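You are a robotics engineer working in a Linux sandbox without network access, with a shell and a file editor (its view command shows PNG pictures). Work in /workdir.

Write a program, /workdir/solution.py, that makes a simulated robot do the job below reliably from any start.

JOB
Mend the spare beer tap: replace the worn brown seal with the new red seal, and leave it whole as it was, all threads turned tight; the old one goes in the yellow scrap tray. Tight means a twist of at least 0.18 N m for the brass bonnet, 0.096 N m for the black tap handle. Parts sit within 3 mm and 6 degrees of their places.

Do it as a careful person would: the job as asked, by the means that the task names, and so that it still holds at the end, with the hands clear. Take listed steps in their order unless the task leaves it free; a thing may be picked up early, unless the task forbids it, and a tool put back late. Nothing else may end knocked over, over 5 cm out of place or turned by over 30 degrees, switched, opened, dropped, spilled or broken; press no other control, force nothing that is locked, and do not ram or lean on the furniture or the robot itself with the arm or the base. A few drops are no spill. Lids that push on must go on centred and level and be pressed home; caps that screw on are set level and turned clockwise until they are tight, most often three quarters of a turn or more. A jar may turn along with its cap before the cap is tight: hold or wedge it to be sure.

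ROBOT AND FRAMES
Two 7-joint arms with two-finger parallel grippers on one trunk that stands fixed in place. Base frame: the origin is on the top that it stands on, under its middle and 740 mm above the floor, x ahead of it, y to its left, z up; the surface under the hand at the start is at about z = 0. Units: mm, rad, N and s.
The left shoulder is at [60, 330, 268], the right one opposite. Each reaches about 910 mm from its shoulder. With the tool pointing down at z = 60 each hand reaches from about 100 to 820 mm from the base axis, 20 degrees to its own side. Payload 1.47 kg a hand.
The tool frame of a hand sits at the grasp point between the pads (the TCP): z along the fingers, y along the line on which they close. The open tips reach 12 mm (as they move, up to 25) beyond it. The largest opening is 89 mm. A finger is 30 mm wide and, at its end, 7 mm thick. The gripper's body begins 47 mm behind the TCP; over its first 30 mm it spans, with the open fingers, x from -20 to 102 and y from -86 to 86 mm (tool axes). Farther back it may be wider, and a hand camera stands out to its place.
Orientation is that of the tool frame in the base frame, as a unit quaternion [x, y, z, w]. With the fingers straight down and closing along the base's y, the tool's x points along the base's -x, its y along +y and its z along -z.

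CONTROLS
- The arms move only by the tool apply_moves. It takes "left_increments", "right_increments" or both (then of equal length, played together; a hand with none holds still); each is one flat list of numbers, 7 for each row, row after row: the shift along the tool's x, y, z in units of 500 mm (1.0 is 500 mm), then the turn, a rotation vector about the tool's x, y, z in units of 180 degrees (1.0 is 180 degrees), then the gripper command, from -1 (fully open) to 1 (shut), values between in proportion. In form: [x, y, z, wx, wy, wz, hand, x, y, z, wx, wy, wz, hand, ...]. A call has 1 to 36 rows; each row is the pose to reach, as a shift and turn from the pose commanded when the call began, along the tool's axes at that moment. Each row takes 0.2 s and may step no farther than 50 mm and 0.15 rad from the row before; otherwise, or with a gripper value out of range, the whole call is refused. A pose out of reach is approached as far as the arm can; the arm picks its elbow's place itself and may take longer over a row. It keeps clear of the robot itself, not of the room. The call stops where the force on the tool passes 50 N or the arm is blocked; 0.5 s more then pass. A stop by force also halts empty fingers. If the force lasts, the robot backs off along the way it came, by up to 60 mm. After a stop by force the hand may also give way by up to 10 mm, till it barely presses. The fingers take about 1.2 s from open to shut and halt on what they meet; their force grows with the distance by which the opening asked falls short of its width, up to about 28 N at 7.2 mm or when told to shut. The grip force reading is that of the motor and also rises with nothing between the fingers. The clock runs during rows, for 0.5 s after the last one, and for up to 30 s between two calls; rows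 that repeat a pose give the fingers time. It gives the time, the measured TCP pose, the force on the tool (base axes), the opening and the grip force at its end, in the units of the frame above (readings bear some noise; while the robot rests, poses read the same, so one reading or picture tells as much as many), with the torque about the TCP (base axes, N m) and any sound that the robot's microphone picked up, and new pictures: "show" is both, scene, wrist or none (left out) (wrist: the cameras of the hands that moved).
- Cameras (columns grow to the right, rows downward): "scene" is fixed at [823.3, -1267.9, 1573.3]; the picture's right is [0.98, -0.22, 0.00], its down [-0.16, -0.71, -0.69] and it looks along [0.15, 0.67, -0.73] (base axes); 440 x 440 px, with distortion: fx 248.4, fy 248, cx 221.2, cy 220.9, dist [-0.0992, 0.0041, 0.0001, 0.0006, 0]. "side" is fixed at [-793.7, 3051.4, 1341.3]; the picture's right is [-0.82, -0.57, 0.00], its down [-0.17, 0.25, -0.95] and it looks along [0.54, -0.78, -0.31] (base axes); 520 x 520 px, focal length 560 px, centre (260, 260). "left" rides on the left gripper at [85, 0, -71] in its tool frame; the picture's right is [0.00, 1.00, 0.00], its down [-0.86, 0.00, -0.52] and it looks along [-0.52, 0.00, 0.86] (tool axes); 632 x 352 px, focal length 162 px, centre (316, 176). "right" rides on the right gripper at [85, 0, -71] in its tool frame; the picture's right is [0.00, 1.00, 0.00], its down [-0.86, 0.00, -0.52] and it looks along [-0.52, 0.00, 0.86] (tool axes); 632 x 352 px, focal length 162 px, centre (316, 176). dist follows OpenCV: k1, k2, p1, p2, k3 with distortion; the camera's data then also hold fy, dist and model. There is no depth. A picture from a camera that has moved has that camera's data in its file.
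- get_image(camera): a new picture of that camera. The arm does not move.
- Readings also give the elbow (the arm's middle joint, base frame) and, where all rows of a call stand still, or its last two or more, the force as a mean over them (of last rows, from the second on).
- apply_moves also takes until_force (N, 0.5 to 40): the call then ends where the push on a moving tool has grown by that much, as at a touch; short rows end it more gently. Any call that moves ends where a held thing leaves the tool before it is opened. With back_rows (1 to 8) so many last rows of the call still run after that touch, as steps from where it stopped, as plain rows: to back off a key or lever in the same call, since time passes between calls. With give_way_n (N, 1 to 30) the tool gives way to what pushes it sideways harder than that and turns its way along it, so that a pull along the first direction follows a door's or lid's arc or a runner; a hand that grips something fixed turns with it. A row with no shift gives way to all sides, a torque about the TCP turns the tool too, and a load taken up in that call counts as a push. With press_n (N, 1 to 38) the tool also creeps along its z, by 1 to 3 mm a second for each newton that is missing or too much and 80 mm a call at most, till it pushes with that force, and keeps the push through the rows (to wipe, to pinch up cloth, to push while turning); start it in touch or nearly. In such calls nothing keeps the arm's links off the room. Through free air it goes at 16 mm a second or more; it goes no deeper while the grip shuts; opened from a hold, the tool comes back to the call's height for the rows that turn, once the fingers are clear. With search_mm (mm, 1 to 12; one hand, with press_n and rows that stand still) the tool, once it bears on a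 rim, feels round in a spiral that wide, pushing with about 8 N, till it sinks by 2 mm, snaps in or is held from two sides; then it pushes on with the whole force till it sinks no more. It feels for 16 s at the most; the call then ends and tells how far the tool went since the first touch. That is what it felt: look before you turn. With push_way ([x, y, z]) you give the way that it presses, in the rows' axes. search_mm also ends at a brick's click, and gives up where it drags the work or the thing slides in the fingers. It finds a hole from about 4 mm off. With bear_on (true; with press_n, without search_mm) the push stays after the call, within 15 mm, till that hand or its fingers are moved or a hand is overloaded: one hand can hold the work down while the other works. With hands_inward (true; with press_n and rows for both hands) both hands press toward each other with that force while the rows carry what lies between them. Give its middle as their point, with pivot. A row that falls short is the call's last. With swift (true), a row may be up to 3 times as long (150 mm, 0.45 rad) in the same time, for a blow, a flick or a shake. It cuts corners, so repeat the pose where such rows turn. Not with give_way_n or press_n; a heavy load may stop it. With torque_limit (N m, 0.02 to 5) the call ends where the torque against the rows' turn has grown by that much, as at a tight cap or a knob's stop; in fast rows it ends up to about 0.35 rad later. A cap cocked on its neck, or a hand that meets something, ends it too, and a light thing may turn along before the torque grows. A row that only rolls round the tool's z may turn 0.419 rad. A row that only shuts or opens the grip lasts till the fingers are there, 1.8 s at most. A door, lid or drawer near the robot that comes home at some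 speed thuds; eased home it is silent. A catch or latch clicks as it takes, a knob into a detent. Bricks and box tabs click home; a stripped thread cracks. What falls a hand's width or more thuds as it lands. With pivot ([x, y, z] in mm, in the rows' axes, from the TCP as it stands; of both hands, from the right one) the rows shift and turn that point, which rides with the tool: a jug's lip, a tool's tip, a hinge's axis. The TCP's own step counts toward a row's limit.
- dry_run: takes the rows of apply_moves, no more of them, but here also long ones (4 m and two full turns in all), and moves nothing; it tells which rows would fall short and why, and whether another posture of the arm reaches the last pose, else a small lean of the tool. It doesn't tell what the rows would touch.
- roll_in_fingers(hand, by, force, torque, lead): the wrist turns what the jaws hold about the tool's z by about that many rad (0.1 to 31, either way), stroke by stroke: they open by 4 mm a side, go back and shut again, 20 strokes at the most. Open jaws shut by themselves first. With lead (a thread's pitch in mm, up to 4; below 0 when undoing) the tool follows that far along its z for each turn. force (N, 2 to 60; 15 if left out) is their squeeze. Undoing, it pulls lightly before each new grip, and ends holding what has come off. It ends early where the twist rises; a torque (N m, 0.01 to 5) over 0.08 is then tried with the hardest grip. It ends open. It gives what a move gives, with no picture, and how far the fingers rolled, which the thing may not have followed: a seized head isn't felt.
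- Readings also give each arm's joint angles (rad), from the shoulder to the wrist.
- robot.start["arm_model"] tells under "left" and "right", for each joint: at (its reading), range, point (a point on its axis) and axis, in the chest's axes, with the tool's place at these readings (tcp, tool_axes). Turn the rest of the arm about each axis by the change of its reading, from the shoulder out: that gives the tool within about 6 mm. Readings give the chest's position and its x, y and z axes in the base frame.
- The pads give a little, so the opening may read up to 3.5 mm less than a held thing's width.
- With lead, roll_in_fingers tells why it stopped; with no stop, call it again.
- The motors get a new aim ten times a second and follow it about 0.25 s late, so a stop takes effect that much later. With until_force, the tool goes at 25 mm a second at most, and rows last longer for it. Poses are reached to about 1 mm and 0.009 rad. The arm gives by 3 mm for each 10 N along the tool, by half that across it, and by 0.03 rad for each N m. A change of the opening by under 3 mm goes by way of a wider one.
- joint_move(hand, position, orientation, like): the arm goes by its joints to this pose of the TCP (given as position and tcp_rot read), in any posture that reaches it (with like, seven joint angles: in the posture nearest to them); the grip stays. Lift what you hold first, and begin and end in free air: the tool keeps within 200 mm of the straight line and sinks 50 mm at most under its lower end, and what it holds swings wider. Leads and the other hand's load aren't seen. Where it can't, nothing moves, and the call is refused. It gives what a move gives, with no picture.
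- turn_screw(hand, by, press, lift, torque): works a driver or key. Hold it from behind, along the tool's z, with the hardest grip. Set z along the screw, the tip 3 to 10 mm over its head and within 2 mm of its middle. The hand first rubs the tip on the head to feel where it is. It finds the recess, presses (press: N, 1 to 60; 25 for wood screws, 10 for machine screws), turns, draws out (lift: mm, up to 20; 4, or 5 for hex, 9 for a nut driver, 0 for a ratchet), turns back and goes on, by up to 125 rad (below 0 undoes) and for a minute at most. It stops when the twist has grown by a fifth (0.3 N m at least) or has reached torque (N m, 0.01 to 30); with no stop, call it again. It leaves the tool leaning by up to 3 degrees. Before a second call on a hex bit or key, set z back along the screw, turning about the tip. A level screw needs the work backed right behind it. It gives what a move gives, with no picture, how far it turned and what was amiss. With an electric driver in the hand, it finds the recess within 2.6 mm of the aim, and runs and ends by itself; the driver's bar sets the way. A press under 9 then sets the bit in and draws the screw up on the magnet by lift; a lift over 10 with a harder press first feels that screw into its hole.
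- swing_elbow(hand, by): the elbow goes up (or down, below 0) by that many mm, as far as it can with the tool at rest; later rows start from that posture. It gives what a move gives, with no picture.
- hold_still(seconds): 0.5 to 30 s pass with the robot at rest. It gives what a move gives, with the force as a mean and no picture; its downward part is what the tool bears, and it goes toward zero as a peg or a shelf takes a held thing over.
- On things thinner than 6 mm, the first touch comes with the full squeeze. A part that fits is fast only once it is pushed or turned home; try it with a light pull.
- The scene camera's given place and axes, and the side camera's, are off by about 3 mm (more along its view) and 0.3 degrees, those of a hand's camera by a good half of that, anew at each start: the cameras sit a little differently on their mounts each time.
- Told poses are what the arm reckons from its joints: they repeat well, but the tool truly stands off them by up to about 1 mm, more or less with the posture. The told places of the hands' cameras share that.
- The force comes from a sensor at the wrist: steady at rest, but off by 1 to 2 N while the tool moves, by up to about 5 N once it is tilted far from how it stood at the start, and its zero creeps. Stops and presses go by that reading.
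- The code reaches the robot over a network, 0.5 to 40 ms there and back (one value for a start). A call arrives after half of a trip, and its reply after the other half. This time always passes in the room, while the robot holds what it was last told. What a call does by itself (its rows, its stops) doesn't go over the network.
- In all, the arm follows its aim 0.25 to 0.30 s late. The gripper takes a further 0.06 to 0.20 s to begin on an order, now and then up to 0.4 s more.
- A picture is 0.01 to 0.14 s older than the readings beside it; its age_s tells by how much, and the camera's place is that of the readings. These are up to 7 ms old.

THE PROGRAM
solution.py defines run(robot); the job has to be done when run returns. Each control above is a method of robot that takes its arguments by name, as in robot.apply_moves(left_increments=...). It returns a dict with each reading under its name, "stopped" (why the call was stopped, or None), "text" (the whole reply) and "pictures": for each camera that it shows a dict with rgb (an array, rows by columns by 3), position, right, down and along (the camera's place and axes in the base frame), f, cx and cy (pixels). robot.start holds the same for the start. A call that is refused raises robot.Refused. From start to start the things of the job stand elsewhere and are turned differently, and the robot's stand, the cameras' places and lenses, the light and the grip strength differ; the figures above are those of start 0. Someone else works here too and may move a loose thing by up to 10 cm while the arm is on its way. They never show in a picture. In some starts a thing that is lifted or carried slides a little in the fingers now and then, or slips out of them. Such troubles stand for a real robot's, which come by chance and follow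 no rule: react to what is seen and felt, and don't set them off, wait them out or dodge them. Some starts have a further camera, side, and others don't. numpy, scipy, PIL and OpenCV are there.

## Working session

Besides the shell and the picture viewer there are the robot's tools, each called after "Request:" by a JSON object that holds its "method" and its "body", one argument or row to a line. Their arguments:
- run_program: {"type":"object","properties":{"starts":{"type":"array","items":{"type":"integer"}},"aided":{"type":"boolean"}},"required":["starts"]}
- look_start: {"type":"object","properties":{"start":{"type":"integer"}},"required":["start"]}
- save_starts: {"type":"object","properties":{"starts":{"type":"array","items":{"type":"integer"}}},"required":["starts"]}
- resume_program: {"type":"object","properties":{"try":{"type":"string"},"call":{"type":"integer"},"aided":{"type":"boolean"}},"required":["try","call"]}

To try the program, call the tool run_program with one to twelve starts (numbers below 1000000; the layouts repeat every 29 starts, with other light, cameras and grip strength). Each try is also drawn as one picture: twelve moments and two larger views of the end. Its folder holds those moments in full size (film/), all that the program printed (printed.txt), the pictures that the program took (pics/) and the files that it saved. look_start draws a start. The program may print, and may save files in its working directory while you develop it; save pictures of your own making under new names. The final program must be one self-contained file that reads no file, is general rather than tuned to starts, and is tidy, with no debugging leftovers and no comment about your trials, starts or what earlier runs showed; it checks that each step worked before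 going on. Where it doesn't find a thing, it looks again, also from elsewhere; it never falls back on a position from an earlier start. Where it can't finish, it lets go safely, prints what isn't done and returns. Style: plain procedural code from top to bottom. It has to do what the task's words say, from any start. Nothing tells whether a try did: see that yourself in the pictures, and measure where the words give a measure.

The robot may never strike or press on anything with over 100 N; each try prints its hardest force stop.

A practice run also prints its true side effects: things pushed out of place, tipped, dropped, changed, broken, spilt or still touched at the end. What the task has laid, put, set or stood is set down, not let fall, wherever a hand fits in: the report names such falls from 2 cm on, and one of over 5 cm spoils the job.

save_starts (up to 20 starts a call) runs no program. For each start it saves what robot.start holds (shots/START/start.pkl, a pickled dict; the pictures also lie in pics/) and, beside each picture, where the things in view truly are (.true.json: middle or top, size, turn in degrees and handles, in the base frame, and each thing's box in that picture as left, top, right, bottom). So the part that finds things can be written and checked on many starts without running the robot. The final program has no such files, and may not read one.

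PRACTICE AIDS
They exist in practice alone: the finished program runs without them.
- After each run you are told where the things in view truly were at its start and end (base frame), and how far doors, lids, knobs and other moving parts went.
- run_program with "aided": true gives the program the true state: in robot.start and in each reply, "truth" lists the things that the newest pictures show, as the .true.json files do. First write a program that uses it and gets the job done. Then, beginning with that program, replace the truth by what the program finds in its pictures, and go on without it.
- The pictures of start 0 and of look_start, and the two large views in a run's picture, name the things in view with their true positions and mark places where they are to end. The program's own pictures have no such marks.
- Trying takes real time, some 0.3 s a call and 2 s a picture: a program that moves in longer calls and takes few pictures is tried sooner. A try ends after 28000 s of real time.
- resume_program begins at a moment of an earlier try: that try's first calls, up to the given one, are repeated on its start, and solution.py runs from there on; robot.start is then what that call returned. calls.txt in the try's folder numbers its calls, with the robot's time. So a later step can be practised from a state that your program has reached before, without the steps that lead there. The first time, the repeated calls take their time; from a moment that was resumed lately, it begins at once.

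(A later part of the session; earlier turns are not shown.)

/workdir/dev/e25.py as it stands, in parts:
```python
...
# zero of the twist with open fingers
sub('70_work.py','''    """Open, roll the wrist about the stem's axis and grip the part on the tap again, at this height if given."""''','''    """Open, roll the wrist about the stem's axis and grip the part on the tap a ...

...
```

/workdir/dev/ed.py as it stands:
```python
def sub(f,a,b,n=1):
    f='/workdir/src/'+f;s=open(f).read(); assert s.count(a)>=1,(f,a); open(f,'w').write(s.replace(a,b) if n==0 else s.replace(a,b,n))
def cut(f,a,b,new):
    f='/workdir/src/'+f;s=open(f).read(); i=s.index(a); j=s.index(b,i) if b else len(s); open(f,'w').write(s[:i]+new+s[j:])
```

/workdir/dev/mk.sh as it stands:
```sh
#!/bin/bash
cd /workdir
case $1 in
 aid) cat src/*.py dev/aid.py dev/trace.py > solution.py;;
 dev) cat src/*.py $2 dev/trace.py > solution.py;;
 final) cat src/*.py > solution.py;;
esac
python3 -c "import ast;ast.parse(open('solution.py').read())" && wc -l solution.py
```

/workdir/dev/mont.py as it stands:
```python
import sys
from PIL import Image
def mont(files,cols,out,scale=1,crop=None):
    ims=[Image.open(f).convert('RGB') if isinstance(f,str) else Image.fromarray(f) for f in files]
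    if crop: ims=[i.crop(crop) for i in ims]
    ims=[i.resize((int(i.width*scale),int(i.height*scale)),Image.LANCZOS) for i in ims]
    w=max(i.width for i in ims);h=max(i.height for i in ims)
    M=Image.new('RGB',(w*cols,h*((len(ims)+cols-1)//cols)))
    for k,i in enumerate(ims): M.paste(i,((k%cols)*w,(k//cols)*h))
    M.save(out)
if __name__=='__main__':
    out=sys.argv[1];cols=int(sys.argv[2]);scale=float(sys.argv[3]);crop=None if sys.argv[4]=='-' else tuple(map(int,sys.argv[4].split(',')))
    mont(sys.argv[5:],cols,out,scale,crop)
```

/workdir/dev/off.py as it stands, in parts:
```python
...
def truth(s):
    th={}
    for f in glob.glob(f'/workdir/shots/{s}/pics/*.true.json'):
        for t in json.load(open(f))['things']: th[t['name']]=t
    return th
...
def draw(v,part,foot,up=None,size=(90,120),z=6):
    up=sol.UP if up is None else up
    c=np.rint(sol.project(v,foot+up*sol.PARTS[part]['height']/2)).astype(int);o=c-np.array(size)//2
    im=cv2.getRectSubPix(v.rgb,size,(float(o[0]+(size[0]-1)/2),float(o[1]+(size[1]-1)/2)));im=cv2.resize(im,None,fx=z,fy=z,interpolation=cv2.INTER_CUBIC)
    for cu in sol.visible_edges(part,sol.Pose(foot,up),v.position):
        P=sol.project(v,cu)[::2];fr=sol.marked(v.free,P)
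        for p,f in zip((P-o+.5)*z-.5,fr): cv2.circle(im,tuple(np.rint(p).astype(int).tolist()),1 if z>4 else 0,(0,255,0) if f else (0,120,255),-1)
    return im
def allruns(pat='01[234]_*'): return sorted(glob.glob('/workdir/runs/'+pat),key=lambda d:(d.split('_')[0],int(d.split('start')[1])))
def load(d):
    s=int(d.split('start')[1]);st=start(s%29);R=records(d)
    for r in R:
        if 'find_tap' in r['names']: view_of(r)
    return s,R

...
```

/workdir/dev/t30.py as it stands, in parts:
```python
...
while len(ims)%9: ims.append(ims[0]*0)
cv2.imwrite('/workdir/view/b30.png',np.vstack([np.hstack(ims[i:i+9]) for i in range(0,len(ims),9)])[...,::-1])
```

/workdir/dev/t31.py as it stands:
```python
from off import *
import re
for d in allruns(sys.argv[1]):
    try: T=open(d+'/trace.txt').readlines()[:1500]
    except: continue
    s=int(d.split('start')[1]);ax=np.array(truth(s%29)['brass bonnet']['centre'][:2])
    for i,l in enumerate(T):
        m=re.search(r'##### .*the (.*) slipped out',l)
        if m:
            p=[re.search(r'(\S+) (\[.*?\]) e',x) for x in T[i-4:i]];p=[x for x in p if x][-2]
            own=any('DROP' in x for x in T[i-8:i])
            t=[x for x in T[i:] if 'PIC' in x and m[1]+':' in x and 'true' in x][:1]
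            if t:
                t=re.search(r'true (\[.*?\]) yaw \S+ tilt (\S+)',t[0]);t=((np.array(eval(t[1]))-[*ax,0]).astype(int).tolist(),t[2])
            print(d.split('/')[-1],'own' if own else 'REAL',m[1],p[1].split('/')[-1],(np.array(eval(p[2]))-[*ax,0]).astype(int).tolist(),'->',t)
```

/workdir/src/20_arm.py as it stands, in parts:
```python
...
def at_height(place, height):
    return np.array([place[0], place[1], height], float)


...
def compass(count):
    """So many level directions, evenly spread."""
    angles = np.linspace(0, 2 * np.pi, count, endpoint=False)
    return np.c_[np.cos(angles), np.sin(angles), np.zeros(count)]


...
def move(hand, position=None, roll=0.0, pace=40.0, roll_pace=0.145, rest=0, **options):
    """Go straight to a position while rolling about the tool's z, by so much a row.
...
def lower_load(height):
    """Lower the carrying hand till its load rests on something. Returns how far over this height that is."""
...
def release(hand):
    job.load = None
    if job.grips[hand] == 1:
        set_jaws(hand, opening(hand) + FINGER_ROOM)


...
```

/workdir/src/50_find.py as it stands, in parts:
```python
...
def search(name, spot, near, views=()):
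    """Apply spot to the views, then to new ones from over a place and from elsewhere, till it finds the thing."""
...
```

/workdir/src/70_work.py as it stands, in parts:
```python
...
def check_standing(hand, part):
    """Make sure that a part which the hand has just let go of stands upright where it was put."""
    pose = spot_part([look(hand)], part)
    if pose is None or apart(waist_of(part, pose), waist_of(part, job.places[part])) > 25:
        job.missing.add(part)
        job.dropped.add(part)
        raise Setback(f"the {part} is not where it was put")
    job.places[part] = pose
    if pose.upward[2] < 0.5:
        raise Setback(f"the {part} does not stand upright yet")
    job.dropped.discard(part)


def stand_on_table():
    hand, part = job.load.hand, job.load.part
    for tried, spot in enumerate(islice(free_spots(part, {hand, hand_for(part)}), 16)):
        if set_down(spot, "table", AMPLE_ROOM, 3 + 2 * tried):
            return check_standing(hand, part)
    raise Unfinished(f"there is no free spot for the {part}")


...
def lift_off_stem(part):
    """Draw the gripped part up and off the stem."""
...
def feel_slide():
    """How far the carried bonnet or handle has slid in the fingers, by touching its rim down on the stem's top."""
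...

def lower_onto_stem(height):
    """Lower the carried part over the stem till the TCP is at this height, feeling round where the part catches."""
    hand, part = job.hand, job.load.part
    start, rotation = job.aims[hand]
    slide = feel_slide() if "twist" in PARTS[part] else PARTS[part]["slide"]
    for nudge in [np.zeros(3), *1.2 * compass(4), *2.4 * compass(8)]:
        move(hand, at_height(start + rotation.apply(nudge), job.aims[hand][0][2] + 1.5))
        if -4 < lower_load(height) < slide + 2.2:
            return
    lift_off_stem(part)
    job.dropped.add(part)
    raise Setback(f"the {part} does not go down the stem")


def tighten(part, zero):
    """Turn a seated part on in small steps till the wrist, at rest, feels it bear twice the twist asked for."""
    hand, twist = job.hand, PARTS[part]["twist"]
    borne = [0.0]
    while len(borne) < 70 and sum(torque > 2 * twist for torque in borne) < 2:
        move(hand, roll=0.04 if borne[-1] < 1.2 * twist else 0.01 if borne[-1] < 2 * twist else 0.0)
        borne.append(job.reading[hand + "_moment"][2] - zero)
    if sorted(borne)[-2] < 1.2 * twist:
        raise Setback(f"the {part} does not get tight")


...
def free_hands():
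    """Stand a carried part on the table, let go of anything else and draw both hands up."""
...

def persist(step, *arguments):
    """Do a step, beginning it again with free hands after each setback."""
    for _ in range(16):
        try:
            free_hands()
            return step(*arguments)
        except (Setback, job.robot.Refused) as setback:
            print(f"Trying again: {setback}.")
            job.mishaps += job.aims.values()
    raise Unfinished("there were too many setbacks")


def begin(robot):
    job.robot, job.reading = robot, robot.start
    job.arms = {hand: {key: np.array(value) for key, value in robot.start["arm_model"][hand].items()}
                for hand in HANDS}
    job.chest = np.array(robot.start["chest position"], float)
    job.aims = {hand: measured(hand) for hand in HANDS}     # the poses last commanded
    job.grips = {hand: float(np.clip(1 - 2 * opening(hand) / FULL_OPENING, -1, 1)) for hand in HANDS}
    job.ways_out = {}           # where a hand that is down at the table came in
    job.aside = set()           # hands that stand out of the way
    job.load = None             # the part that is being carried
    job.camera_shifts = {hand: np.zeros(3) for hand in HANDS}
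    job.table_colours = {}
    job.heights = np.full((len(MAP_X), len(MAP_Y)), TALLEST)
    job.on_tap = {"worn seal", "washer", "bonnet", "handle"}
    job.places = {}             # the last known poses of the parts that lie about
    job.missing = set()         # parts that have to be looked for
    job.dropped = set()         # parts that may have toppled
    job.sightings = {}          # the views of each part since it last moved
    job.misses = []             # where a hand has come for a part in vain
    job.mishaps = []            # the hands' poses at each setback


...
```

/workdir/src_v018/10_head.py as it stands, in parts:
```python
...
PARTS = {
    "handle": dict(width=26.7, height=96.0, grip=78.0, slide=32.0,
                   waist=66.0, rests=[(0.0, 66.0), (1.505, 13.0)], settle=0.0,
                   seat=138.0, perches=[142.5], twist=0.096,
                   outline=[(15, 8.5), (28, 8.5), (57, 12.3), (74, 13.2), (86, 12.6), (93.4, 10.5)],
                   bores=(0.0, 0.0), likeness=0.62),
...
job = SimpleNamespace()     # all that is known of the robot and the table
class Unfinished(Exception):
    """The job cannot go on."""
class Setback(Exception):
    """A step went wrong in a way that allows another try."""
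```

```bash
cd /workdir/dev; cat > e26.py <<'E'
from ed import *
cut('70_work.py','def lower_onto_stem(','def tighten(','''def lower_onto_stem(height):
    """Lower the carried part over the stem till the TCP is at this height, feeling round where the part catches.

    A part that goes no lower anywhere may have slid in the fingers on its way down.
    """
    hand, part = job.hand, job.load.part
    start, rotation = job.aims[hand]
    slide = feel_slide() if "twist" in PARTS[part] else PARTS[part]["slide"]
    tries = [(nudge, slide) for nudge in (np.zeros(3), *1.2 * compass(4), *2.4 * compass(8))]
    for nudge, slide in tries + [(np.zeros(3), PARTS[part]["slide"])]:
        move(hand, at_height(start + rotation.apply(nudge), job.aims[hand][0][2] + 1.5))
        if -4 < lower_load(height) < slide + 2.2:
            return
    lift_off_stem(part)
    job.dropped.add(part)
    raise Setback(f"the {part} does not go down the stem")


''')
cut('70_work.py','def persist(','def begin(','''def persist(step, *arguments):
    """Do a step, beginning it again with free hands after each setback."""
    for _ in range(40):
        try:
            free_hands()
            return step(*arguments)
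        except (Setback, job.robot.Refused) as setback:
            print(f"Trying again: {setback}.")
            job.mishaps += job.aims.values()
    raise Unfinished("there were too many setbacks")


''')
sub('70_work.py','''    job.missing.add(part)
    return Setback(words)''','''    job.missing.add(part)
    return Setback(words) if len(job.misses) < 14 else Unfinished(words)''')
sub('70_work.py','''    raise Unfinished(f"there is no free spot for the {part}")''','''    lower_load(0)
    release(hand)
    raise Unfinished(f"there is no free spot for the {part}")''')
E
python3 e26.py; cd ..; grep -c . runs/019_start49/trace.txt; grep -h "^cpu" runs/019_*/trace.txt | tr '\n' ' '; python3 dev/t31.py '018_*'; cat > dev/t33.py <<'E'
# hardest force and longest-lasting figures of a run set
import glob,re,sys,numpy as np
for d in sorted(glob.glob('/workdir/runs/'+sys.argv[1])):
    F=[(np.linalg.norm(eval(m[2])),m[1],l.split()[0]) for l in open(d+'/trace.txt') for m in [re.search(r' \w (.*?) \[.*F (\[.*?\])',l)] if m]
    F.sort(reverse=True);H=[l.split()[0]+re.search(r'heard:(.*?)\'',l)[1] for l in open(d+'/trace.txt') if 'heard' in l]
    print(d.split('/')[-1],[(round(f),n.split(':')[0][:2]+':'+n.split('/')[-1],k) for f,n,k in F[:2]],H)
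E
python3 dev/t33.py '019_*'
```

```text
712
cpu 14 cpu 8 cpu 9 cpu 15 cpu 8 cpu 9 cpu 8 cpu 9 cpu 8 cpu 9 cpu 52 cpu 8 018_start3 REAL bonnet withdraw [216, 95, 290] -> ([271, 148, 14], '180')
018_start3 REAL bonnet withdraw [255, 136, 290] -> ([99, -246, 17], '90')
018_start3 REAL bonnet joint_move [-94, -23, 290] -> ([-28, -49, 17], '90')
018_start5 REAL washer joint_move [0, 0, 290] -> ([30, 102, 4], '0')
018_start9 REAL bonnet draw_out [200, 139, 36] -> ([155, 137, 14], '180')
018_start17 REAL bonnet withdraw [211, 92, 287] -> ([95, 72, 14], '0')
019_start31 [(7, 'bo:comes_away', '108'), (7, 'bo:comes_away', '120')] ['154 thud']
019_start32 [(8, 'bo:comes_away', '110'), (8, 'bo:comes_away', '265')] []
019_start35 [(8, 'bo:comes_away', '121'), (8, 'bo:comes_away', '115')] []
019_start41 [(9, 'ha:comes_away', '34'), (9, 'bo:comes_away', '104')] ['183 thud, thud']
019_start42 [(10, 'ha:comes_away', '333'), (8, 'bo:comes_away', '263')] []
019_start43 [(9, 'bo:comes_away', '121'), (8, 'ha:comes_away', '48')] []
019_start44 [(7, 'bo:comes_away', '120'), (7, 'bo:comes_away', '114')] []
019_start45 [(10, 'bo:comes_away', '265'), (8, 'bo:comes_away', '114')] []
019_start47 [(8, 'ha:comes_away', '47'), (8, 'ha:comes_away', '41')] []
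019_start48 [(10, 'ha:comes_away', '43'), (10, 'ha:comes_away', '49')] []
019_start49 [(9, 'bo:lower_onto_stem', '548'), (9, 'bo:lower_load', '552')] ['449 thud', '556 thud']
019_start51 [(8, 'bo:comes_away', '114'), (7, 'ha:comes_away', '47')] []
```

```bash
cd /workdir; grep -B9 "slipped" runs/018_start9/trace.txt | cut -c1-250; grep -B4 "slipped" runs/019_start31/trace.txt | cut -c1-250; python3 dev/t31.py '019_*' | tail -0; grep -A12 "slipped" runs/019_start49/trace.txt | grep PIC | head -8 | cut -c1-140
```

```text
   SPOT bonnet (array([466., 129.,  14.]), array([-0., -0., -1.])) true ([466.0, 129.0, 72.0], 160)
426 682.7 l bonnet:pick_up [503.2, 129.3, 68.3] e -34.3 -179.8 F [0.4, 0.7, -0.1] Mz 0.03 op 46.0 0.1  
427 PIC l bonnet:pick_up/look 
   SPOT bonnet (array([466., 129.,  14.]), array([-0., -0., -1.])) true ([466.0, 129.0, 72.0], 160)
428 683.7 l bonnet:pick_up [503.2, 129.4, 68.2] e -34.3 -179.8 F [0.4, 0.6, 0.2] Mz 0.03 op 46.0 0.1  
429 689.1 l bonnet:pick_up [478.1, 129.3, 31.3] e -34.3 -179.8 F [0.3, 0.6, -0.3] Mz 0.04 op 46.0 0.0  
430 690.2 l bonnet:pick_up/shut_on/set_jaws [478.0, 128.7, 30.7] e -34.4 179.9 F [0.8, 0.4, 0.8] Mz 0.08 op 32.0 28.1  
431 691.3 l bonnet:pick_up/draw_out [480.6, 129.1, 36.0] e -34.4 179.9 F [0.9, 0.6, -0.2] Mz 0.03 op 0.0 22.9 stopped in row 3 (left hand): the held thing left the tool; the commanded pose is now the measured one 
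432 692.8 l bonnet:pick_up/draw_out [480.9, 128.9, 36.3] e -34.4 179.9 F [0.3, 1.0, -0.3] Mz 0.06 op 0.0 22.9  
##### Trying again: the bonnet slipped out of the fingers.
152 288.7 l washer:stand_on_table/set_down/approach [499.4, 60.2, 150.0] e -0.1 149.9 F [1.0, -0.3, 0.4] Mz 0.0 op 22.4 27.8  
153 290.1 l washer:stand_on_table/set_down/approach [499.6, 59.7, 130.4] e -0.1 149.9 F [0.8, 0.2, 0.2] Mz 0.0 op 22.4 27.8  
154 292.2 l washer:stand_on_table/set_down/approach [499.3, 60.0, 97.6] e -0.1 149.9 F [0.9, 0.1, 0.2] Mz 0.0 op 0.0 21.7 stopped in row 8 (left hand): the held thing left the tool; the commanded pose is now the measured one ['heard: thud']
155 293.8 l washer:stand_on_table/set_down/approach [499.4, 60.0, 97.7] e -0.1 149.9 F [0.9, 0.2, 0.3] Mz 0.0 op 0.0 22.2  
##### Trying again: the washer slipped out of the fingers.
292 PIC l bonnet:search/look_round/look true [270.0, 176.0, 14.0] yaw 104.0 tilt 180 in tool [-20.   66.1 296. ]
294 PIC l bonnet:search/look_round/look true [270.0, 176.0, 14.0] yaw 104.0 tilt 180 in tool [-66.5 -14.3 295.9]
296 PIC l bonnet:search/look_round/look true [270.0, 176.0, 14.0] yaw 104.0 tilt 180 in tool [ 17.6 -65.6 295.9]
298 PIC l bonnet:search/look_round/look true [270.0, 176.0, 14.0] yaw 104.0 tilt 180 in tool [ 67.   11.8 296.8]
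367 PIC l bonnet:search/look_round/look true [327.0, 126.0, 14.0] yaw 47.0 tilt 180 in tool [-14.7 -13.3 296.1]
369 PIC l bonnet:search/look_round/look true [327.0, 126.0, 14.0] yaw 47.0 tilt 180 in tool [ 13.1 -14.9 295.8]
371 PIC l bonnet:search/look_round/look true [327.0, 126.0, 14.0] yaw 47.0 tilt 180 in tool [ 15.6  13.2 295.2]
373 PIC l bonnet:search/look_round/look true [327.0, 126.0, 14.0] yaw 47.0 tilt 180 in tool [-12.3  15.8 296.2]Exception ignored on flushing sys.stdout:
BrokenPipeError: [Errno 32] Broken pipe
```

```bash
cd /workdir; grep -n "range(40)\|tries = \|len(job.misses) < 14\|lower_load(0)\|def tighten" src/70_work.py; dev/mk.sh final; python3 -m pyflakes solution.py 2>&1 | head
```

```text
49:    lower_load(0)
68:    return Setback(words) if len(job.misses) < 14 else Unfinished(words)
282:    tries = [(nudge, slide) for nudge in (np.zeros(3), *1.2 * compass(4), *2.4 * compass(8))]
292:def tighten(part, zero):
371:    for _ in range(40):
1422 solution.py
python3.13: No module named pyflakes
```

Request:
{"method": "run_program", "body": {
  "starts": [52,54,55,56,57,58,59,66,68,75,78,79]
}}

```text
start 52: the program ran to its end; ended at 702 s after 396 calls; force stops 0; side effects: none; picture: runs/020_start52/film.png
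truly, at the start (base frame, mm): new red seal middle [318.0, 114.0, 4.0], turned 108.0 degrees; brass bonnet middle [330.0, 40.0, 114.0], turned -90.0 degrees; black tap handle middle [330.0, 40.0, 186.0], turned -90.0 degrees; scrap tray top [472.0, 206.0, 4.0], turned -89.0 degrees; beer tap leaflet middle [569.0, -145.0, 133.0], turned -87.0 degrees; peg board middle [260.0, -135.0, 10.0], turned -90.0 degrees; yellow scrap tray middle [472.0, 206.0, 13.0], turned -89.0 degrees; brass salt holder middle [230.0, 345.0, 18.0], turned -90.0 degrees
truly, at the end (base frame, mm): brass bonnet middle [330.0, 40.0, 114.0], turned -42.0 degrees; black tap handle middle [330.0, 40.0, 186.0], turned 58.0 degrees; worn brown seal middle [466.0, 204.0, 8.0], turned -89.0 degrees; scrap tray top [472.0, 205.0, 4.0], turned -89.0 degrees; blue salt shaker middle [230.0, 755.0, 32.0], turned -90.0 degrees; red vendor lid middle [230.0, -735.0, 16.0], turned -90.0 degrees; clear globe middle [230.0, -560.0, 46.0], turned -90.0 degrees; black gasket middle [40.0, -735.0, 4.0], turned -90.0 degrees; boiled egg middle [388.0, 846.0, 35.0], turned -90.0 degrees; peanut vendor leaflet middle [459.0, -650.0, 133.0], turned -90.0 degrees; pulp egg flat middle [320.0, 880.0, 9.0], turned -90.0 degrees
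The tap is mended.

start 54: the program ran to its end; ended at 817 s after 464 calls; force stops 0; side effects: none; picture: runs/020_start54/film.png
truly, at the start (base frame, mm): new red seal middle [326.0, 2.0, 4.0], turned -50.0 degrees; brass bonnet middle [280.0, 90.0, 114.0], turned -90.0 degrees; black tap handle middle [280.0, 90.0, 186.0], turned -90.0 degrees; scrap tray top [250.0, 269.0, 4.0], turned -96.0 degrees; yellow scrap tray middle [250.0, 269.0, 13.0], turned -96.0 degrees
truly, at the end (base frame, mm): new red seal middle [280.0, 90.0, 112.0], turned 104.0 degrees; brass bonnet middle [280.0, 90.0, 114.0], turned -46.0 degrees; black tap handle middle [280.0, 90.0, 186.0], turned 32.0 degrees; worn brown seal middle [250.0, 269.0, 8.0], turned -108.0 degrees; scrap tray top [250.0, 269.0, 4.0], turned -96.0 degrees; blue salt shaker middle [180.0, 805.0, 32.0], turned -90.0 degrees; red vendor lid middle [180.0, -685.0, 16.0], turned -90.0 degrees; egg stand foot middle [300.0, 670.0, 65.0], turned -90.0 degrees; peanut vendor leaflet middle [409.0, -600.0, 133.0], turned -90.0 degrees; clear globe middle [180.0, -510.0, 46.0], turned -90.0 degrees; boiled egg middle [338.0, 896.0, 35.0], turned -90.0 degrees; black gasket middle [-10.0, -685.0, 4.0], turned -90.0 degrees; pulp egg flat middle [270.0, 930.0, 9.0], turned -90.0 degrees
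Trying again: the new seal needs a better grip for the tap.
Trying again: the handle's thread did not take.
The tap is mended.

start 55: the program ran to its end; ended at 813 s after 499 calls; force stops 0; side effects: none; picture: runs/020_start55/film.png
truly, at the start (base frame, mm): new red seal middle [121.0, 86.0, 4.0], turned -145.0 degrees; brass bonnet middle [280.0, -110.0, 114.0], turned -90.0 degrees; black tap handle middle [280.0, -110.0, 186.0], turned -90.0 degrees; scrap tray top [269.0, 61.0, 4.0], turned 130.0 degrees; beer tap leaflet middle [471.0, -311.0, 133.0], turned -103.0 degrees; yellow scrap tray middle [269.0, 61.0, 13.0], turned 130.0 degrees; egg carrier middle [330.0, 260.0, 9.0], turned -90.0 degrees; brass salt holder middle [180.0, 195.0, 18.0], turned -90.0 degrees; peg board middle [210.0, -285.0, 10.0], turned -90.0 degrees
truly, at the end (base frame, mm): new red seal middle [280.0, -109.0, 112.0], turned 143.0 degrees; brass bonnet middle [280.0, -110.0, 114.0], turned -49.0 degrees; black tap handle middle [280.0, -110.0, 186.0], turned -35.0 degrees; scrap tray top [269.0, 62.0, 4.0], turned 130.0 degrees; clear globe middle [180.0, -710.0, 46.0], turned -90.0 degrees; blue salt shaker middle [180.0, 605.0, 32.0], turned -90.0 degrees; peanut vendor leaflet middle [409.0, -800.0, 133.0], turned -90.0 degrees; boiled egg middle [338.0, 696.0, 35.0], turned -90.0 degrees; pulp egg flat middle [270.0, 730.0, 9.0], turned -90.0 degrees; red vendor lid middle [180.0, -885.0, 16.0], turned -90.0 degrees; silver top ring middle [-10.0, -710.0, 6.0], turned -90.0 degrees
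Trying again: the bonnet does not go down the stem.
The tap is mended.

start 56: the program ran to its end; ended at 730 s after 416 calls; force stops 0; side effects: none; picture: runs/020_start56/film.png
truly, at the start (base frame, mm): new red seal middle [268.0, 199.0, 4.0], turned -101.0 degrees; brass bonnet middle [330.0, -10.0, 114.0], turned -90.0 degrees; black tap handle middle [330.0, -10.0, 186.0], turned -90.0 degrees; scrap tray top [266.0, 70.0, 4.0], turned -77.0 degrees; beer tap leaflet middle [606.0, -221.0, 133.0], turned -89.0 degrees; peg board middle [260.0, -185.0, 10.0], turned -90.0 degrees
truly, at the end (base frame, mm): brass bonnet middle [330.0, -10.0, 114.0], turned -45.0 degrees; black tap handle middle [330.0, -10.0, 186.0], turned 53.0 degrees; scrap tray top [266.0, 70.0, 4.0], turned -77.0 degrees; blue salt shaker middle [230.0, 705.0, 32.0], turned -90.0 degrees; clear globe middle [230.0, -610.0, 46.0], turned -90.0 degrees; red vendor lid middle [230.0, -785.0, 16.0], turned -90.0 degrees; black gasket middle [40.0, -785.0, 4.0], turned -90.0 degrees; boiled egg middle [388.0, 796.0, 35.0], turned -90.0 degrees; silver top ring middle [40.0, -610.0, 6.0], turned -90.0 degrees; peanut vendor leaflet middle [459.0, -700.0, 133.0], turned -90.0 degrees; pulp egg flat middle [320.0, 830.0, 9.0], turned -90.0 degrees
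The tap is mended.

start 57: the program ran to its end; ended at 880 s after 506 calls; force stops 0; side effects: none; picture: runs/020_start57/film.png
truly, at the start (base frame, mm): new red seal middle [233.0, 117.0, 4.0], turned 135.0 degrees; brass bonnet middle [330.0, -110.0, 114.0], turned -90.0 degrees; black tap handle middle [330.0, -110.0, 186.0], turned -90.0 degrees; scrap tray top [339.0, 37.0, 4.0], turned 156.0 degrees; yellow scrap tray middle [339.0, 37.0, 13.0], turned 156.0 degrees; brass salt holder middle [230.0, 195.0, 18.0], turned -90.0 degrees
truly, at the end (base frame, mm): new red seal middle [330.0, -110.0, 112.0], turned 61.0 degrees; brass bonnet middle [330.0, -110.0, 114.0], turned 17.0 degrees; black tap handle middle [330.0, -110.0, 186.0], turned -26.0 degrees; scrap tray top [340.0, 38.0, 4.0], turned 156.0 degrees; clear globe middle [230.0, -710.0, 46.0], turned -90.0 degrees; silver top ring middle [40.0, -710.0, 6.0], turned -90.0 degrees; red vendor lid middle [230.0, -885.0, 16.0], turned -90.0 degrees; pulp egg flat middle [320.0, 730.0, 9.0], turned -90.0 degrees; peanut vendor leaflet middle [459.0, -800.0, 133.0], turned -90.0 degrees; black gasket middle [40.0, -885.0, 4.0], turned -90.0 degrees
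Trying again: the bonnet slipped out of the fingers.
Trying again: the bonnet slipped out of the fingers.
Trying again: the bonnet slipped out of the fingers.
Trying again: the bonnet needs a better grip for the tap.
Trying again: the bonnet slipped out of the fingers.
The tap is mended.

start 58: the program ran to its end; ended at 694 s after 384 calls; force stops 0; side effects: none; picture: runs/020_start58/film.png
truly, at the start (base frame, mm): new red seal middle [410.0, 71.0, 4.0], turned 17.0 degrees; brass bonnet middle [330.0, -110.0, 114.0], turned -90.0 degrees; black tap handle middle [330.0, -110.0, 186.0], turned -90.0 degrees; scrap tray top [186.0, -85.0, 4.0], turned -86.0 degrees; brass salt holder middle [230.0, 195.0, 18.0], turned -90.0 degrees; yellow scrap tray middle [186.0, -85.0, 13.0], turned -86.0 degrees; long black stem middle [230.0, 270.0, 23.0], turned -90.0 degrees
truly, at the end (base frame, mm): brass bonnet middle [330.0, -110.0, 114.0], turned -38.0 degrees; black tap handle middle [330.0, -110.0, 186.0], turned -31.0 degrees; worn brown seal middle [189.0, -83.0, 8.0], turned 89.0 degrees; scrap tray top [186.0, -85.0, 4.0], turned -86.0 degrees; clear globe middle [230.0, -710.0, 46.0], turned -90.0 degrees; blue salt shaker middle [230.0, 605.0, 32.0], turned -90.0 degrees; silver top ring middle [40.0, -710.0, 6.0], turned -90.0 degrees; red vendor lid middle [230.0, -885.0, 16.0], turned -90.0 degrees; pulp egg flat middle [320.0, 730.0, 9.0], turned -90.0 degrees; boiled egg middle [388.0, 696.0, 35.0], turned -90.0 degrees; peanut vendor leaflet middle [459.0, -800.0, 133.0], turned -90.0 degrees; black gasket middle [40.0, -885.0, 4.0], turned -90.0 degrees
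The tap is mended.

start 59: the program ran to its end; ended at 710 s after 395 calls; force stops 0; side effects: none; picture: runs/020_start59/film.png
truly, at the start (base frame, mm): new red seal middle [328.0, 114.0, 4.0], turned 89.0 degrees; brass bonnet middle [330.0, -110.0, 114.0], turned -90.0 degrees; black tap handle middle [330.0, -110.0, 186.0], turned -90.0 degrees; scrap tray top [476.0, 43.0, 4.0], turned -66.0 degrees; beer tap leaflet middle [584.0, -286.0, 133.0], turned -93.0 degrees
truly, at the end (base frame, mm): brass bonnet middle [330.0, -110.0, 114.0], turned -50.0 degrees; black tap handle middle [330.0, -110.0, 186.0], turned -31.0 degrees; worn brown seal middle [478.0, 46.0, 8.0], turned -76.0 degrees; scrap tray top [476.0, 43.0, 4.0], turned -66.0 degrees; clear globe middle [230.0, -710.0, 46.0], turned -90.0 degrees; silver top ring middle [40.0, -710.0, 6.0], turned -90.0 degrees; red vendor lid middle [230.0, -885.0, 16.0], turned -90.0 degrees; pulp egg flat middle [320.0, 730.0, 9.0], turned -90.0 degrees; peanut vendor leaflet middle [459.0, -800.0, 133.0], turned -90.0 degrees; boiled egg middle [388.0, 696.0, 35.0], turned -90.0 degrees; black gasket middle [40.0, -885.0, 4.0], turned -90.0 degrees
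The tap is mended.

start 66: the program ran to its end; ended at 810 s after 456 calls; force stops 0; side effects: none; picture: runs/020_start66/film.png
truly, at the start (base frame, mm): new red seal middle [180.0, 133.0, 4.0], turned -93.0 degrees; brass bonnet middle [280.0, 90.0, 114.0], turned -90.0 degrees; black tap handle middle [280.0, 90.0, 186.0], turned -90.0 degrees; scrap tray top [376.0, 277.0, 4.0], turned 138.0 degrees; beer tap leaflet middle [546.0, -81.0, 133.0], turned -89.0 degrees; peg board middle [210.0, -85.0, 10.0], turned -90.0 degrees; egg stand leaflet middle [569.0, 670.0, 133.0], turned -90.0 degrees; egg carrier middle [330.0, 460.0, 9.0], turned -90.0 degrees
truly, at the end (base frame, mm): brass bonnet middle [280.0, 90.0, 114.0], turned -47.0 degrees; black tap handle middle [280.0, 90.0, 186.0], turned -30.0 degrees; worn brown seal middle [375.0, 277.0, 8.0], turned -47.0 degrees; scrap tray top [376.0, 277.0, 4.0], turned 138.0 degrees; red vendor lid middle [180.0, -685.0, 16.0], turned -90.0 degrees; egg stand foot middle [300.0, 670.0, 65.0], turned -90.0 degrees; peanut vendor leaflet middle [409.0, -600.0, 133.0], turned -90.0 degrees; clear globe middle [180.0, -510.0, 46.0], turned -90.0 degrees; black gasket middle [-10.0, -685.0, 4.0], turned -90.0 degrees; pulp egg flat middle [270.0, 930.0, 9.0], turned -90.0 degrees
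Trying again: the new seal needs a better grip for the tap.
Trying again: the bonnet slipped out of the fingers.
The tap is mended.

start 68: the program ran to its end; ended at 808 s after 463 calls; force stops 0; side effects: none; picture: runs/020_start68/film.png
truly, at the start (base frame, mm): new red seal middle [320.0, -10.0, 4.0], turned 10.0 degrees; brass bonnet middle [330.0, 40.0, 114.0], turned -90.0 degrees; black tap handle middle [330.0, 40.0, 186.0], turned -90.0 degrees; scrap tray top [307.0, 124.0, 4.0], turned -141.0 degrees; beer tap leaflet middle [543.0, -197.0, 133.0], turned -101.0 degrees; yellow scrap tray middle [307.0, 124.0, 13.0], turned -141.0 degrees; peg board middle [260.0, -135.0, 10.0], turned -90.0 degrees; brass salt holder middle [230.0, 345.0, 18.0], turned -90.0 degrees
truly, at the end (base frame, mm): brass bonnet middle [330.0, 40.0, 114.0], turned -57.0 degrees; black tap handle middle [330.0, 40.0, 186.0], turned -30.0 degrees; scrap tray top [308.0, 124.0, 4.0], turned -141.0 degrees; red vendor lid middle [230.0, -735.0, 16.0], turned -90.0 degrees; clear globe middle [230.0, -560.0, 46.0], turned -90.0 degrees; black gasket middle [40.0, -735.0, 4.0], turned -90.0 degrees; peanut vendor leaflet middle [459.0, -650.0, 133.0], turned -90.0 degrees; pulp egg flat middle [320.0, 880.0, 9.0], turned -90.0 degrees
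Trying again: the new seal needs a better grip for the tap.
Trying again: the washer does not lie as it was last seen.
Trying again: the washer needs a better grip for the tap.
The tap is mended.

start 75: the program ran to its end; ended at 751 s after 434 calls; force stops 0; side effects: none; picture: runs/020_start75/film.png
truly, at the start (base frame, mm): new red seal middle [297.0, -228.0, 4.0], turned -177.0 degrees; brass bonnet middle [330.0, -210.0, 114.0], turned -90.0 degrees; black tap handle middle [330.0, -210.0, 186.0], turned -90.0 degrees; scrap tray top [146.0, -78.0, 4.0], turned 61.0 degrees; beer tap leaflet middle [524.0, -446.0, 133.0], turned -103.0 degrees
truly, at the end (base frame, mm): new red seal middle [330.0, -210.0, 112.0], turned -160.0 degrees; brass bonnet middle [330.0, -210.0, 114.0], turned -42.0 degrees; black tap handle middle [330.0, -210.0, 186.0], turned -30.0 degrees; scrap tray top [146.0, -78.0, 4.0], turned 61.0 degrees; clear globe middle [230.0, -810.0, 46.0], turned -90.0 degrees; silver top ring middle [40.0, -810.0, 6.0], turned -90.0 degrees; pulp egg flat middle [320.0, 630.0, 9.0], turned -90.0 degrees
Trying again: the new seal needs a better grip for the tap.
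The tap is mended.

start 78: the program ran to its end; ended at 696 s after 400 calls; force stops 0; side effects: none; picture: runs/020_start78/film.png
truly, at the start (base frame, mm): new red seal middle [370.0, 113.0, 4.0], turned 114.0 degrees; brass bonnet middle [330.0, -10.0, 114.0], turned -90.0 degrees; black tap handle middle [330.0, -10.0, 186.0], turned -90.0 degrees; scrap tray top [480.0, 129.0, 4.0], turned -86.0 degrees; beer tap leaflet middle [555.0, -247.0, 133.0], turned -95.0 degrees
truly, at the end (base frame, mm): brass bonnet middle [330.0, -10.0, 114.0], turned -44.0 degrees; black tap handle middle [330.0, -10.0, 186.0], turned -45.0 degrees; worn brown seal middle [477.0, 126.0, 8.0], turned -89.0 degrees; scrap tray top [480.0, 129.0, 4.0], turned -86.0 degrees; blue salt shaker middle [230.0, 705.0, 32.0], turned -90.0 degrees; clear globe middle [230.0, -610.0, 46.0], turned -90.0 degrees; red vendor lid middle [230.0, -785.0, 16.0], turned -90.0 degrees; black gasket middle [40.0, -785.0, 4.0], turned -90.0 degrees; silver top ring middle [40.0, -610.0, 6.0], turned -90.0 degrees; boiled egg middle [388.0, 796.0, 35.0], turned -90.0 degrees; peanut vendor leaflet middle [459.0, -700.0, 133.0], turned -90.0 degrees; pulp egg flat middle [320.0, 830.0, 9.0], turned -90.0 degrees
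The tap is mended.

start 79: the program ran to its end; ended at 709 s after 394 calls; force stops 0; side effects: none; picture: runs/020_start79/film.png
truly, at the start (base frame, mm): new red seal middle [324.0, 143.0, 4.0], turned -115.0 degrees; brass bonnet middle [330.0, -110.0, 114.0], turned -90.0 degrees; black tap handle middle [330.0, -110.0, 186.0], turned -90.0 degrees; scrap tray top [364.0, 36.0, 4.0], turned -23.0 degrees; beer tap leaflet middle [531.0, -340.0, 133.0], turned -93.0 degrees; peg board middle [260.0, -285.0, 10.0], turned -90.0 degrees
truly, at the end (base frame, mm): brass bonnet middle [330.0, -110.0, 114.0], turned -40.0 degrees; black tap handle middle [330.0, -110.0, 186.0], turned -31.0 degrees; worn brown seal middle [367.0, 33.0, 8.0], turned -30.0 degrees; scrap tray top [365.0, 36.0, 4.0], turned -23.0 degrees; clear globe middle [230.0, -710.0, 46.0], turned -90.0 degrees; blue salt shaker middle [230.0, 605.0, 32.0], turned -90.0 degrees; silver top ring middle [40.0, -710.0, 6.0], turned -90.0 degrees; red vendor lid middle [230.0, -885.0, 16.0], turned -90.0 degrees; pulp egg flat middle [320.0, 730.0, 9.0], turned -90.0 degrees; peanut vendor leaflet middle [459.0, -800.0, 133.0], turned -90.0 degrees; boiled egg middle [388.0, 696.0, 35.0], turned -90.0 degrees; black gasket middle [40.0, -885.0, 4.0], turned -90.0 degrees
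The tap is mended.
```

```bash
cd /workdir; cp -r src src_v020; cp solution.py dev/solution_v020.py; ls runs/020_start55 runs/020_start55/pics | tr '\n' ' ' | cut -c1-1200; echo; head -c 1500 runs/020_start55/calls.txt; echo; tail -5 runs/020_start55/calls.txt | cut -c1-400
```

```text
runs/020_start55: calls.txt film film.png pics printed.txt solution.py  runs/020_start55/pics: 000_left.json 000_left.png 000_right.json 000_right.png 000_scene.json 000_scene.png 000_side.json 000_side.png 004_left.json 004_left.png 006_left.json 006_left.png 009_left.json 009_left.png 011_left.json 011_left.png 078_right.json 078_right.png 085_right.json 085_right.png 094_left.json 094_left.png 096_left.json 096_left.png 098_left.json 098_left.png 100_left.json 100_left.png 102_left.json 102_left.png 105_left.json 105_left.png 112_right.json 112_right.png 114_right.json 114_right.png 116_right.json 116_right.png 118_right.json 118_right.png 121_right.json 121_right.png 123_right.json 123_right.png 164_right.json 164_right.png 169_right.json 169_right.png 187_right.json 187_right.png 192_right.json 192_right.png 210_right.json 210_right.png 215_right.json 215_right.png 225_right.json 225_right.png 227_right.json 227_right.png 251_right.json 251_right.png 253_right.json 253_right.png 289_right.json 289_right.png 291_right.json 291_right.png 376_right.json 376_right.png 383_right.json 383_right.png 393_right.json 393_right.png 395_right.json 395_right.png 456_right.json 456_right.pn

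1 3.8 s joint_move
2 5.0 s joint_move
3 5.1 s get_image
4 7.5 s joint_move
5 7.5 s get_image
6 10.1 s joint_move
7 10.1 s get_image
8 12.6 s joint_move
9 12.6 s get_image
10 14.6 s apply_moves
11 19.1 s joint_move
12 22.2 s joint_move
13 23.2 s apply_moves
14 27.3 s apply_moves
15 28.6 s apply_moves
16 29.8 s apply_moves
17 30.5 s apply_moves
18 31.8 s apply_moves
19 33.1 s apply_moves
20 34.3 s apply_moves
21 35.0 s apply_moves
22 37.1 s apply_moves
23 38.5 s apply_moves
24 39.6 s apply_moves
25 40.9 s apply_moves
26 42.2 s apply_moves
27 43.4 s apply_moves
28 44.5 s apply_moves
29 45.2 s apply_moves
30 46.0 s joint_move
31 46.9 s apply_moves
32 51.0 s apply_moves
33 53.0 s apply_moves
34 54.1 s apply_moves
35 61.6 s apply_moves
36 62.8 s apply_moves
37 63.5 s apply_moves
38 64.6 s apply_moves
39 67.8 s apply_moves
40 69.1 s apply_moves
41 77.4 s apply_moves
42 78.5 s apply_moves
43 79.3 s apply_moves
44 81.2 s apply_moves
45 84.3 s apply_moves
46 85.4 s apply_moves
47 93.7 s apply_moves
48 94.9 s apply_moves
49 95.6 s apply_moves
50 97.9 s apply_moves
51 101.0 s apply_moves
52 102.4 s apply_moves
53 109.9 s apply_moves
54 111.0 s apply_moves
55 112.4 s apply_moves
56 113.7 s apply_moves
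57 116.9 s joint_move
58 116.9 s dry_run
59 118.2 s apply_moves
60 119.0 s apply_moves
61 121.5 s apply_moves
62 121.5 s get_image
63 124.1 s apply_moves
64 130.9 s apply_moves
65 132.1 s apply_moves
66 133.8 s apply_moves
67 133.8 s get_image
68 135.3 s apply_moves
69 136.4 s apply_moves
70
495 806.4 s joint_move
496 806.4 s get_image
497 808.8 s joint_move
498 808.8 s get_image
499 813.0 s joint_move
```

View /workdir/runs/020_start55/film.png

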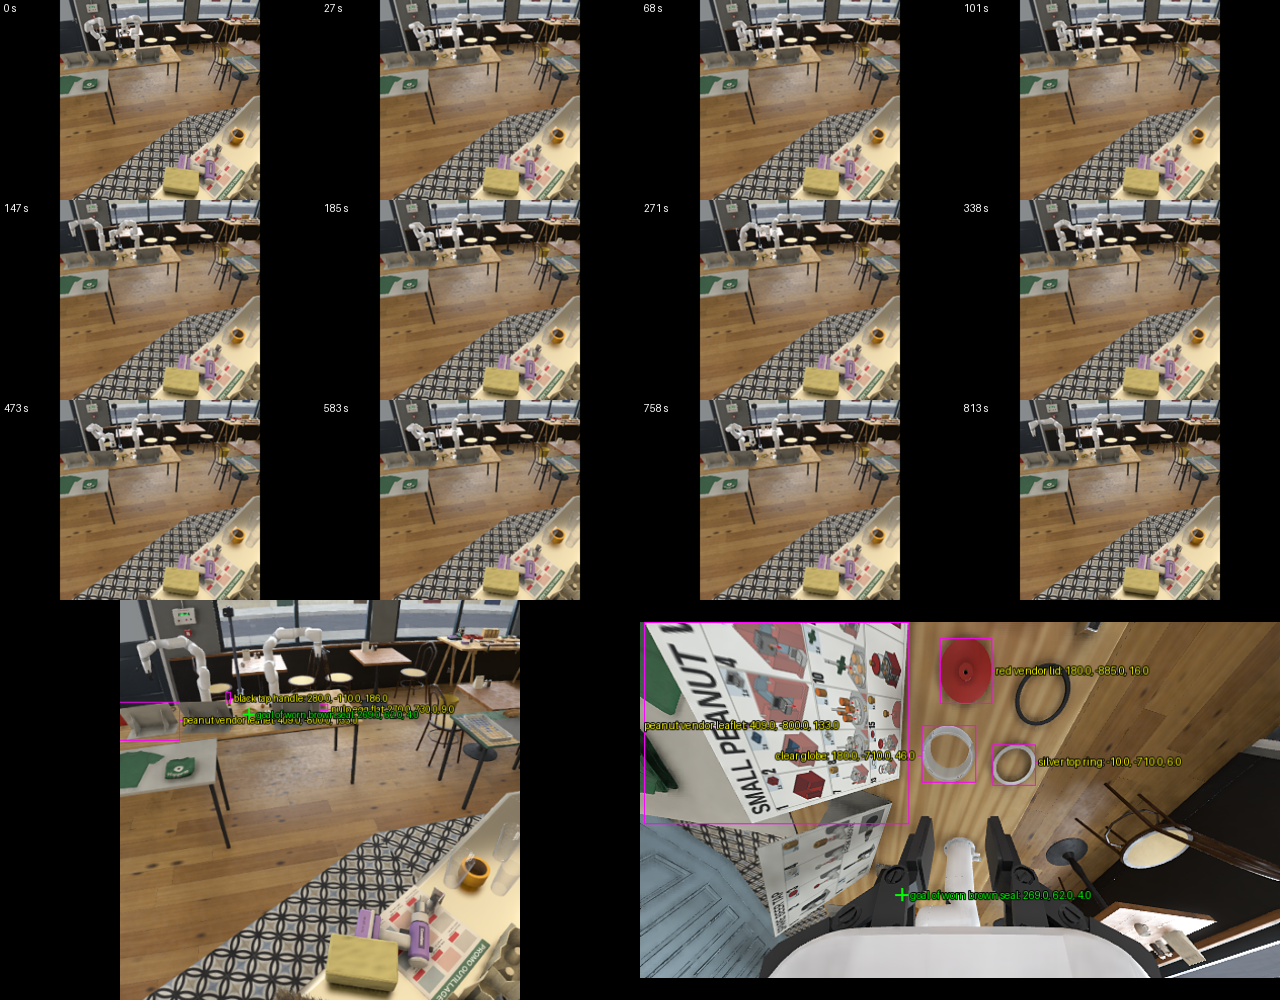

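```bash
cd /workdir; cat runs/020_start55/pics/497_*.json | head -c 600; cat > dev/ends.py <<'E'
# tray and tap as the program's last pictures show them
from off import *
ims=[]
for d in allruns(sys.argv[1]):
    s=int(d.split('start')[1]);T=truth(s%29);tray=np.array((T['scrap tray'].get('centre') or T['scrap tray']['top']),float);tap=np.array(T['brass bonnet']['centre'],float)
    best=[]
    for f in sorted(glob.glob(d+'/pics/*.png'),key=lambda f:int(f.split('/')[-1].split('_')[0]))[-4:]:
        c=json.load(open(f[:-3]+'json'));A=np.array([c['right'],c['down'],c['along']]);l=A@(tray-c['position']);px=np.array([c['cx'],c['cy']])+c['f']*l[:2]/l[2]
        best.append((-np.linalg.norm((tap-c['position'])[:2]),f,px))
    _,f,px=min(best,key=lambda b:b[0]);im=cv2.resize(cv2.getRectSubPix(cv2.imread(f),(100,100),tuple(map(float,px))),(200,200),interpolation=cv2.INTER_CUBIC)
    cv2.putText(im,str(s),(2,16),0,.6,(255,255,255),2);ims.append(im)
while len(ims)%6: ims.append(ims[0]*0)
cv2.imwrite('/workdir/view/'+sys.argv[2],np.vstack([np.hstack(ims[i:i+6]) for i in range(0,len(ims),6)]))
E
cd dev; python3 ends.py '020_*' ends020.png
```

```text
cat: 'runs/020_start55/pics/497_*.json': No such file or directory
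```

View /workdir/view/ends020.png

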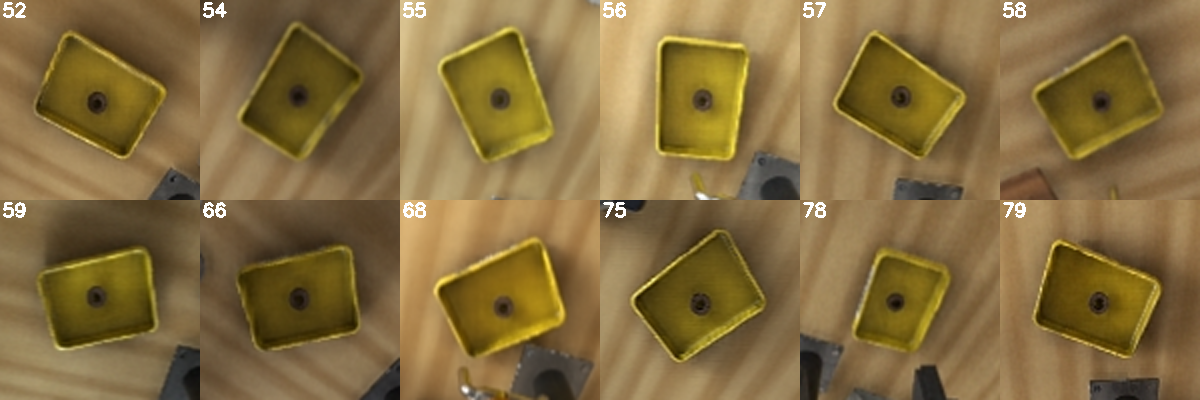

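```bash
cd /workdir/dev; cat > e27.py <<'E'
from ed import *
sub('70_work.py','''    if sorted(borne)[-2] < 1.2 * twist:
        raise Setback(f"the {part} does not get tight")
''','''    proven = sorted(borne)[-2]
    if proven < 1.2 * twist:
        raise Setback(f"the {part} does not get tight")
    print(f"The {part} is tight: it bore {proven:.2f} N m.")
''')
E
grep -q "proven" ../src/70_work.py || python3 e27.py; cd ..; dev/mk.sh dev
```

```text
1484 solution.py
```

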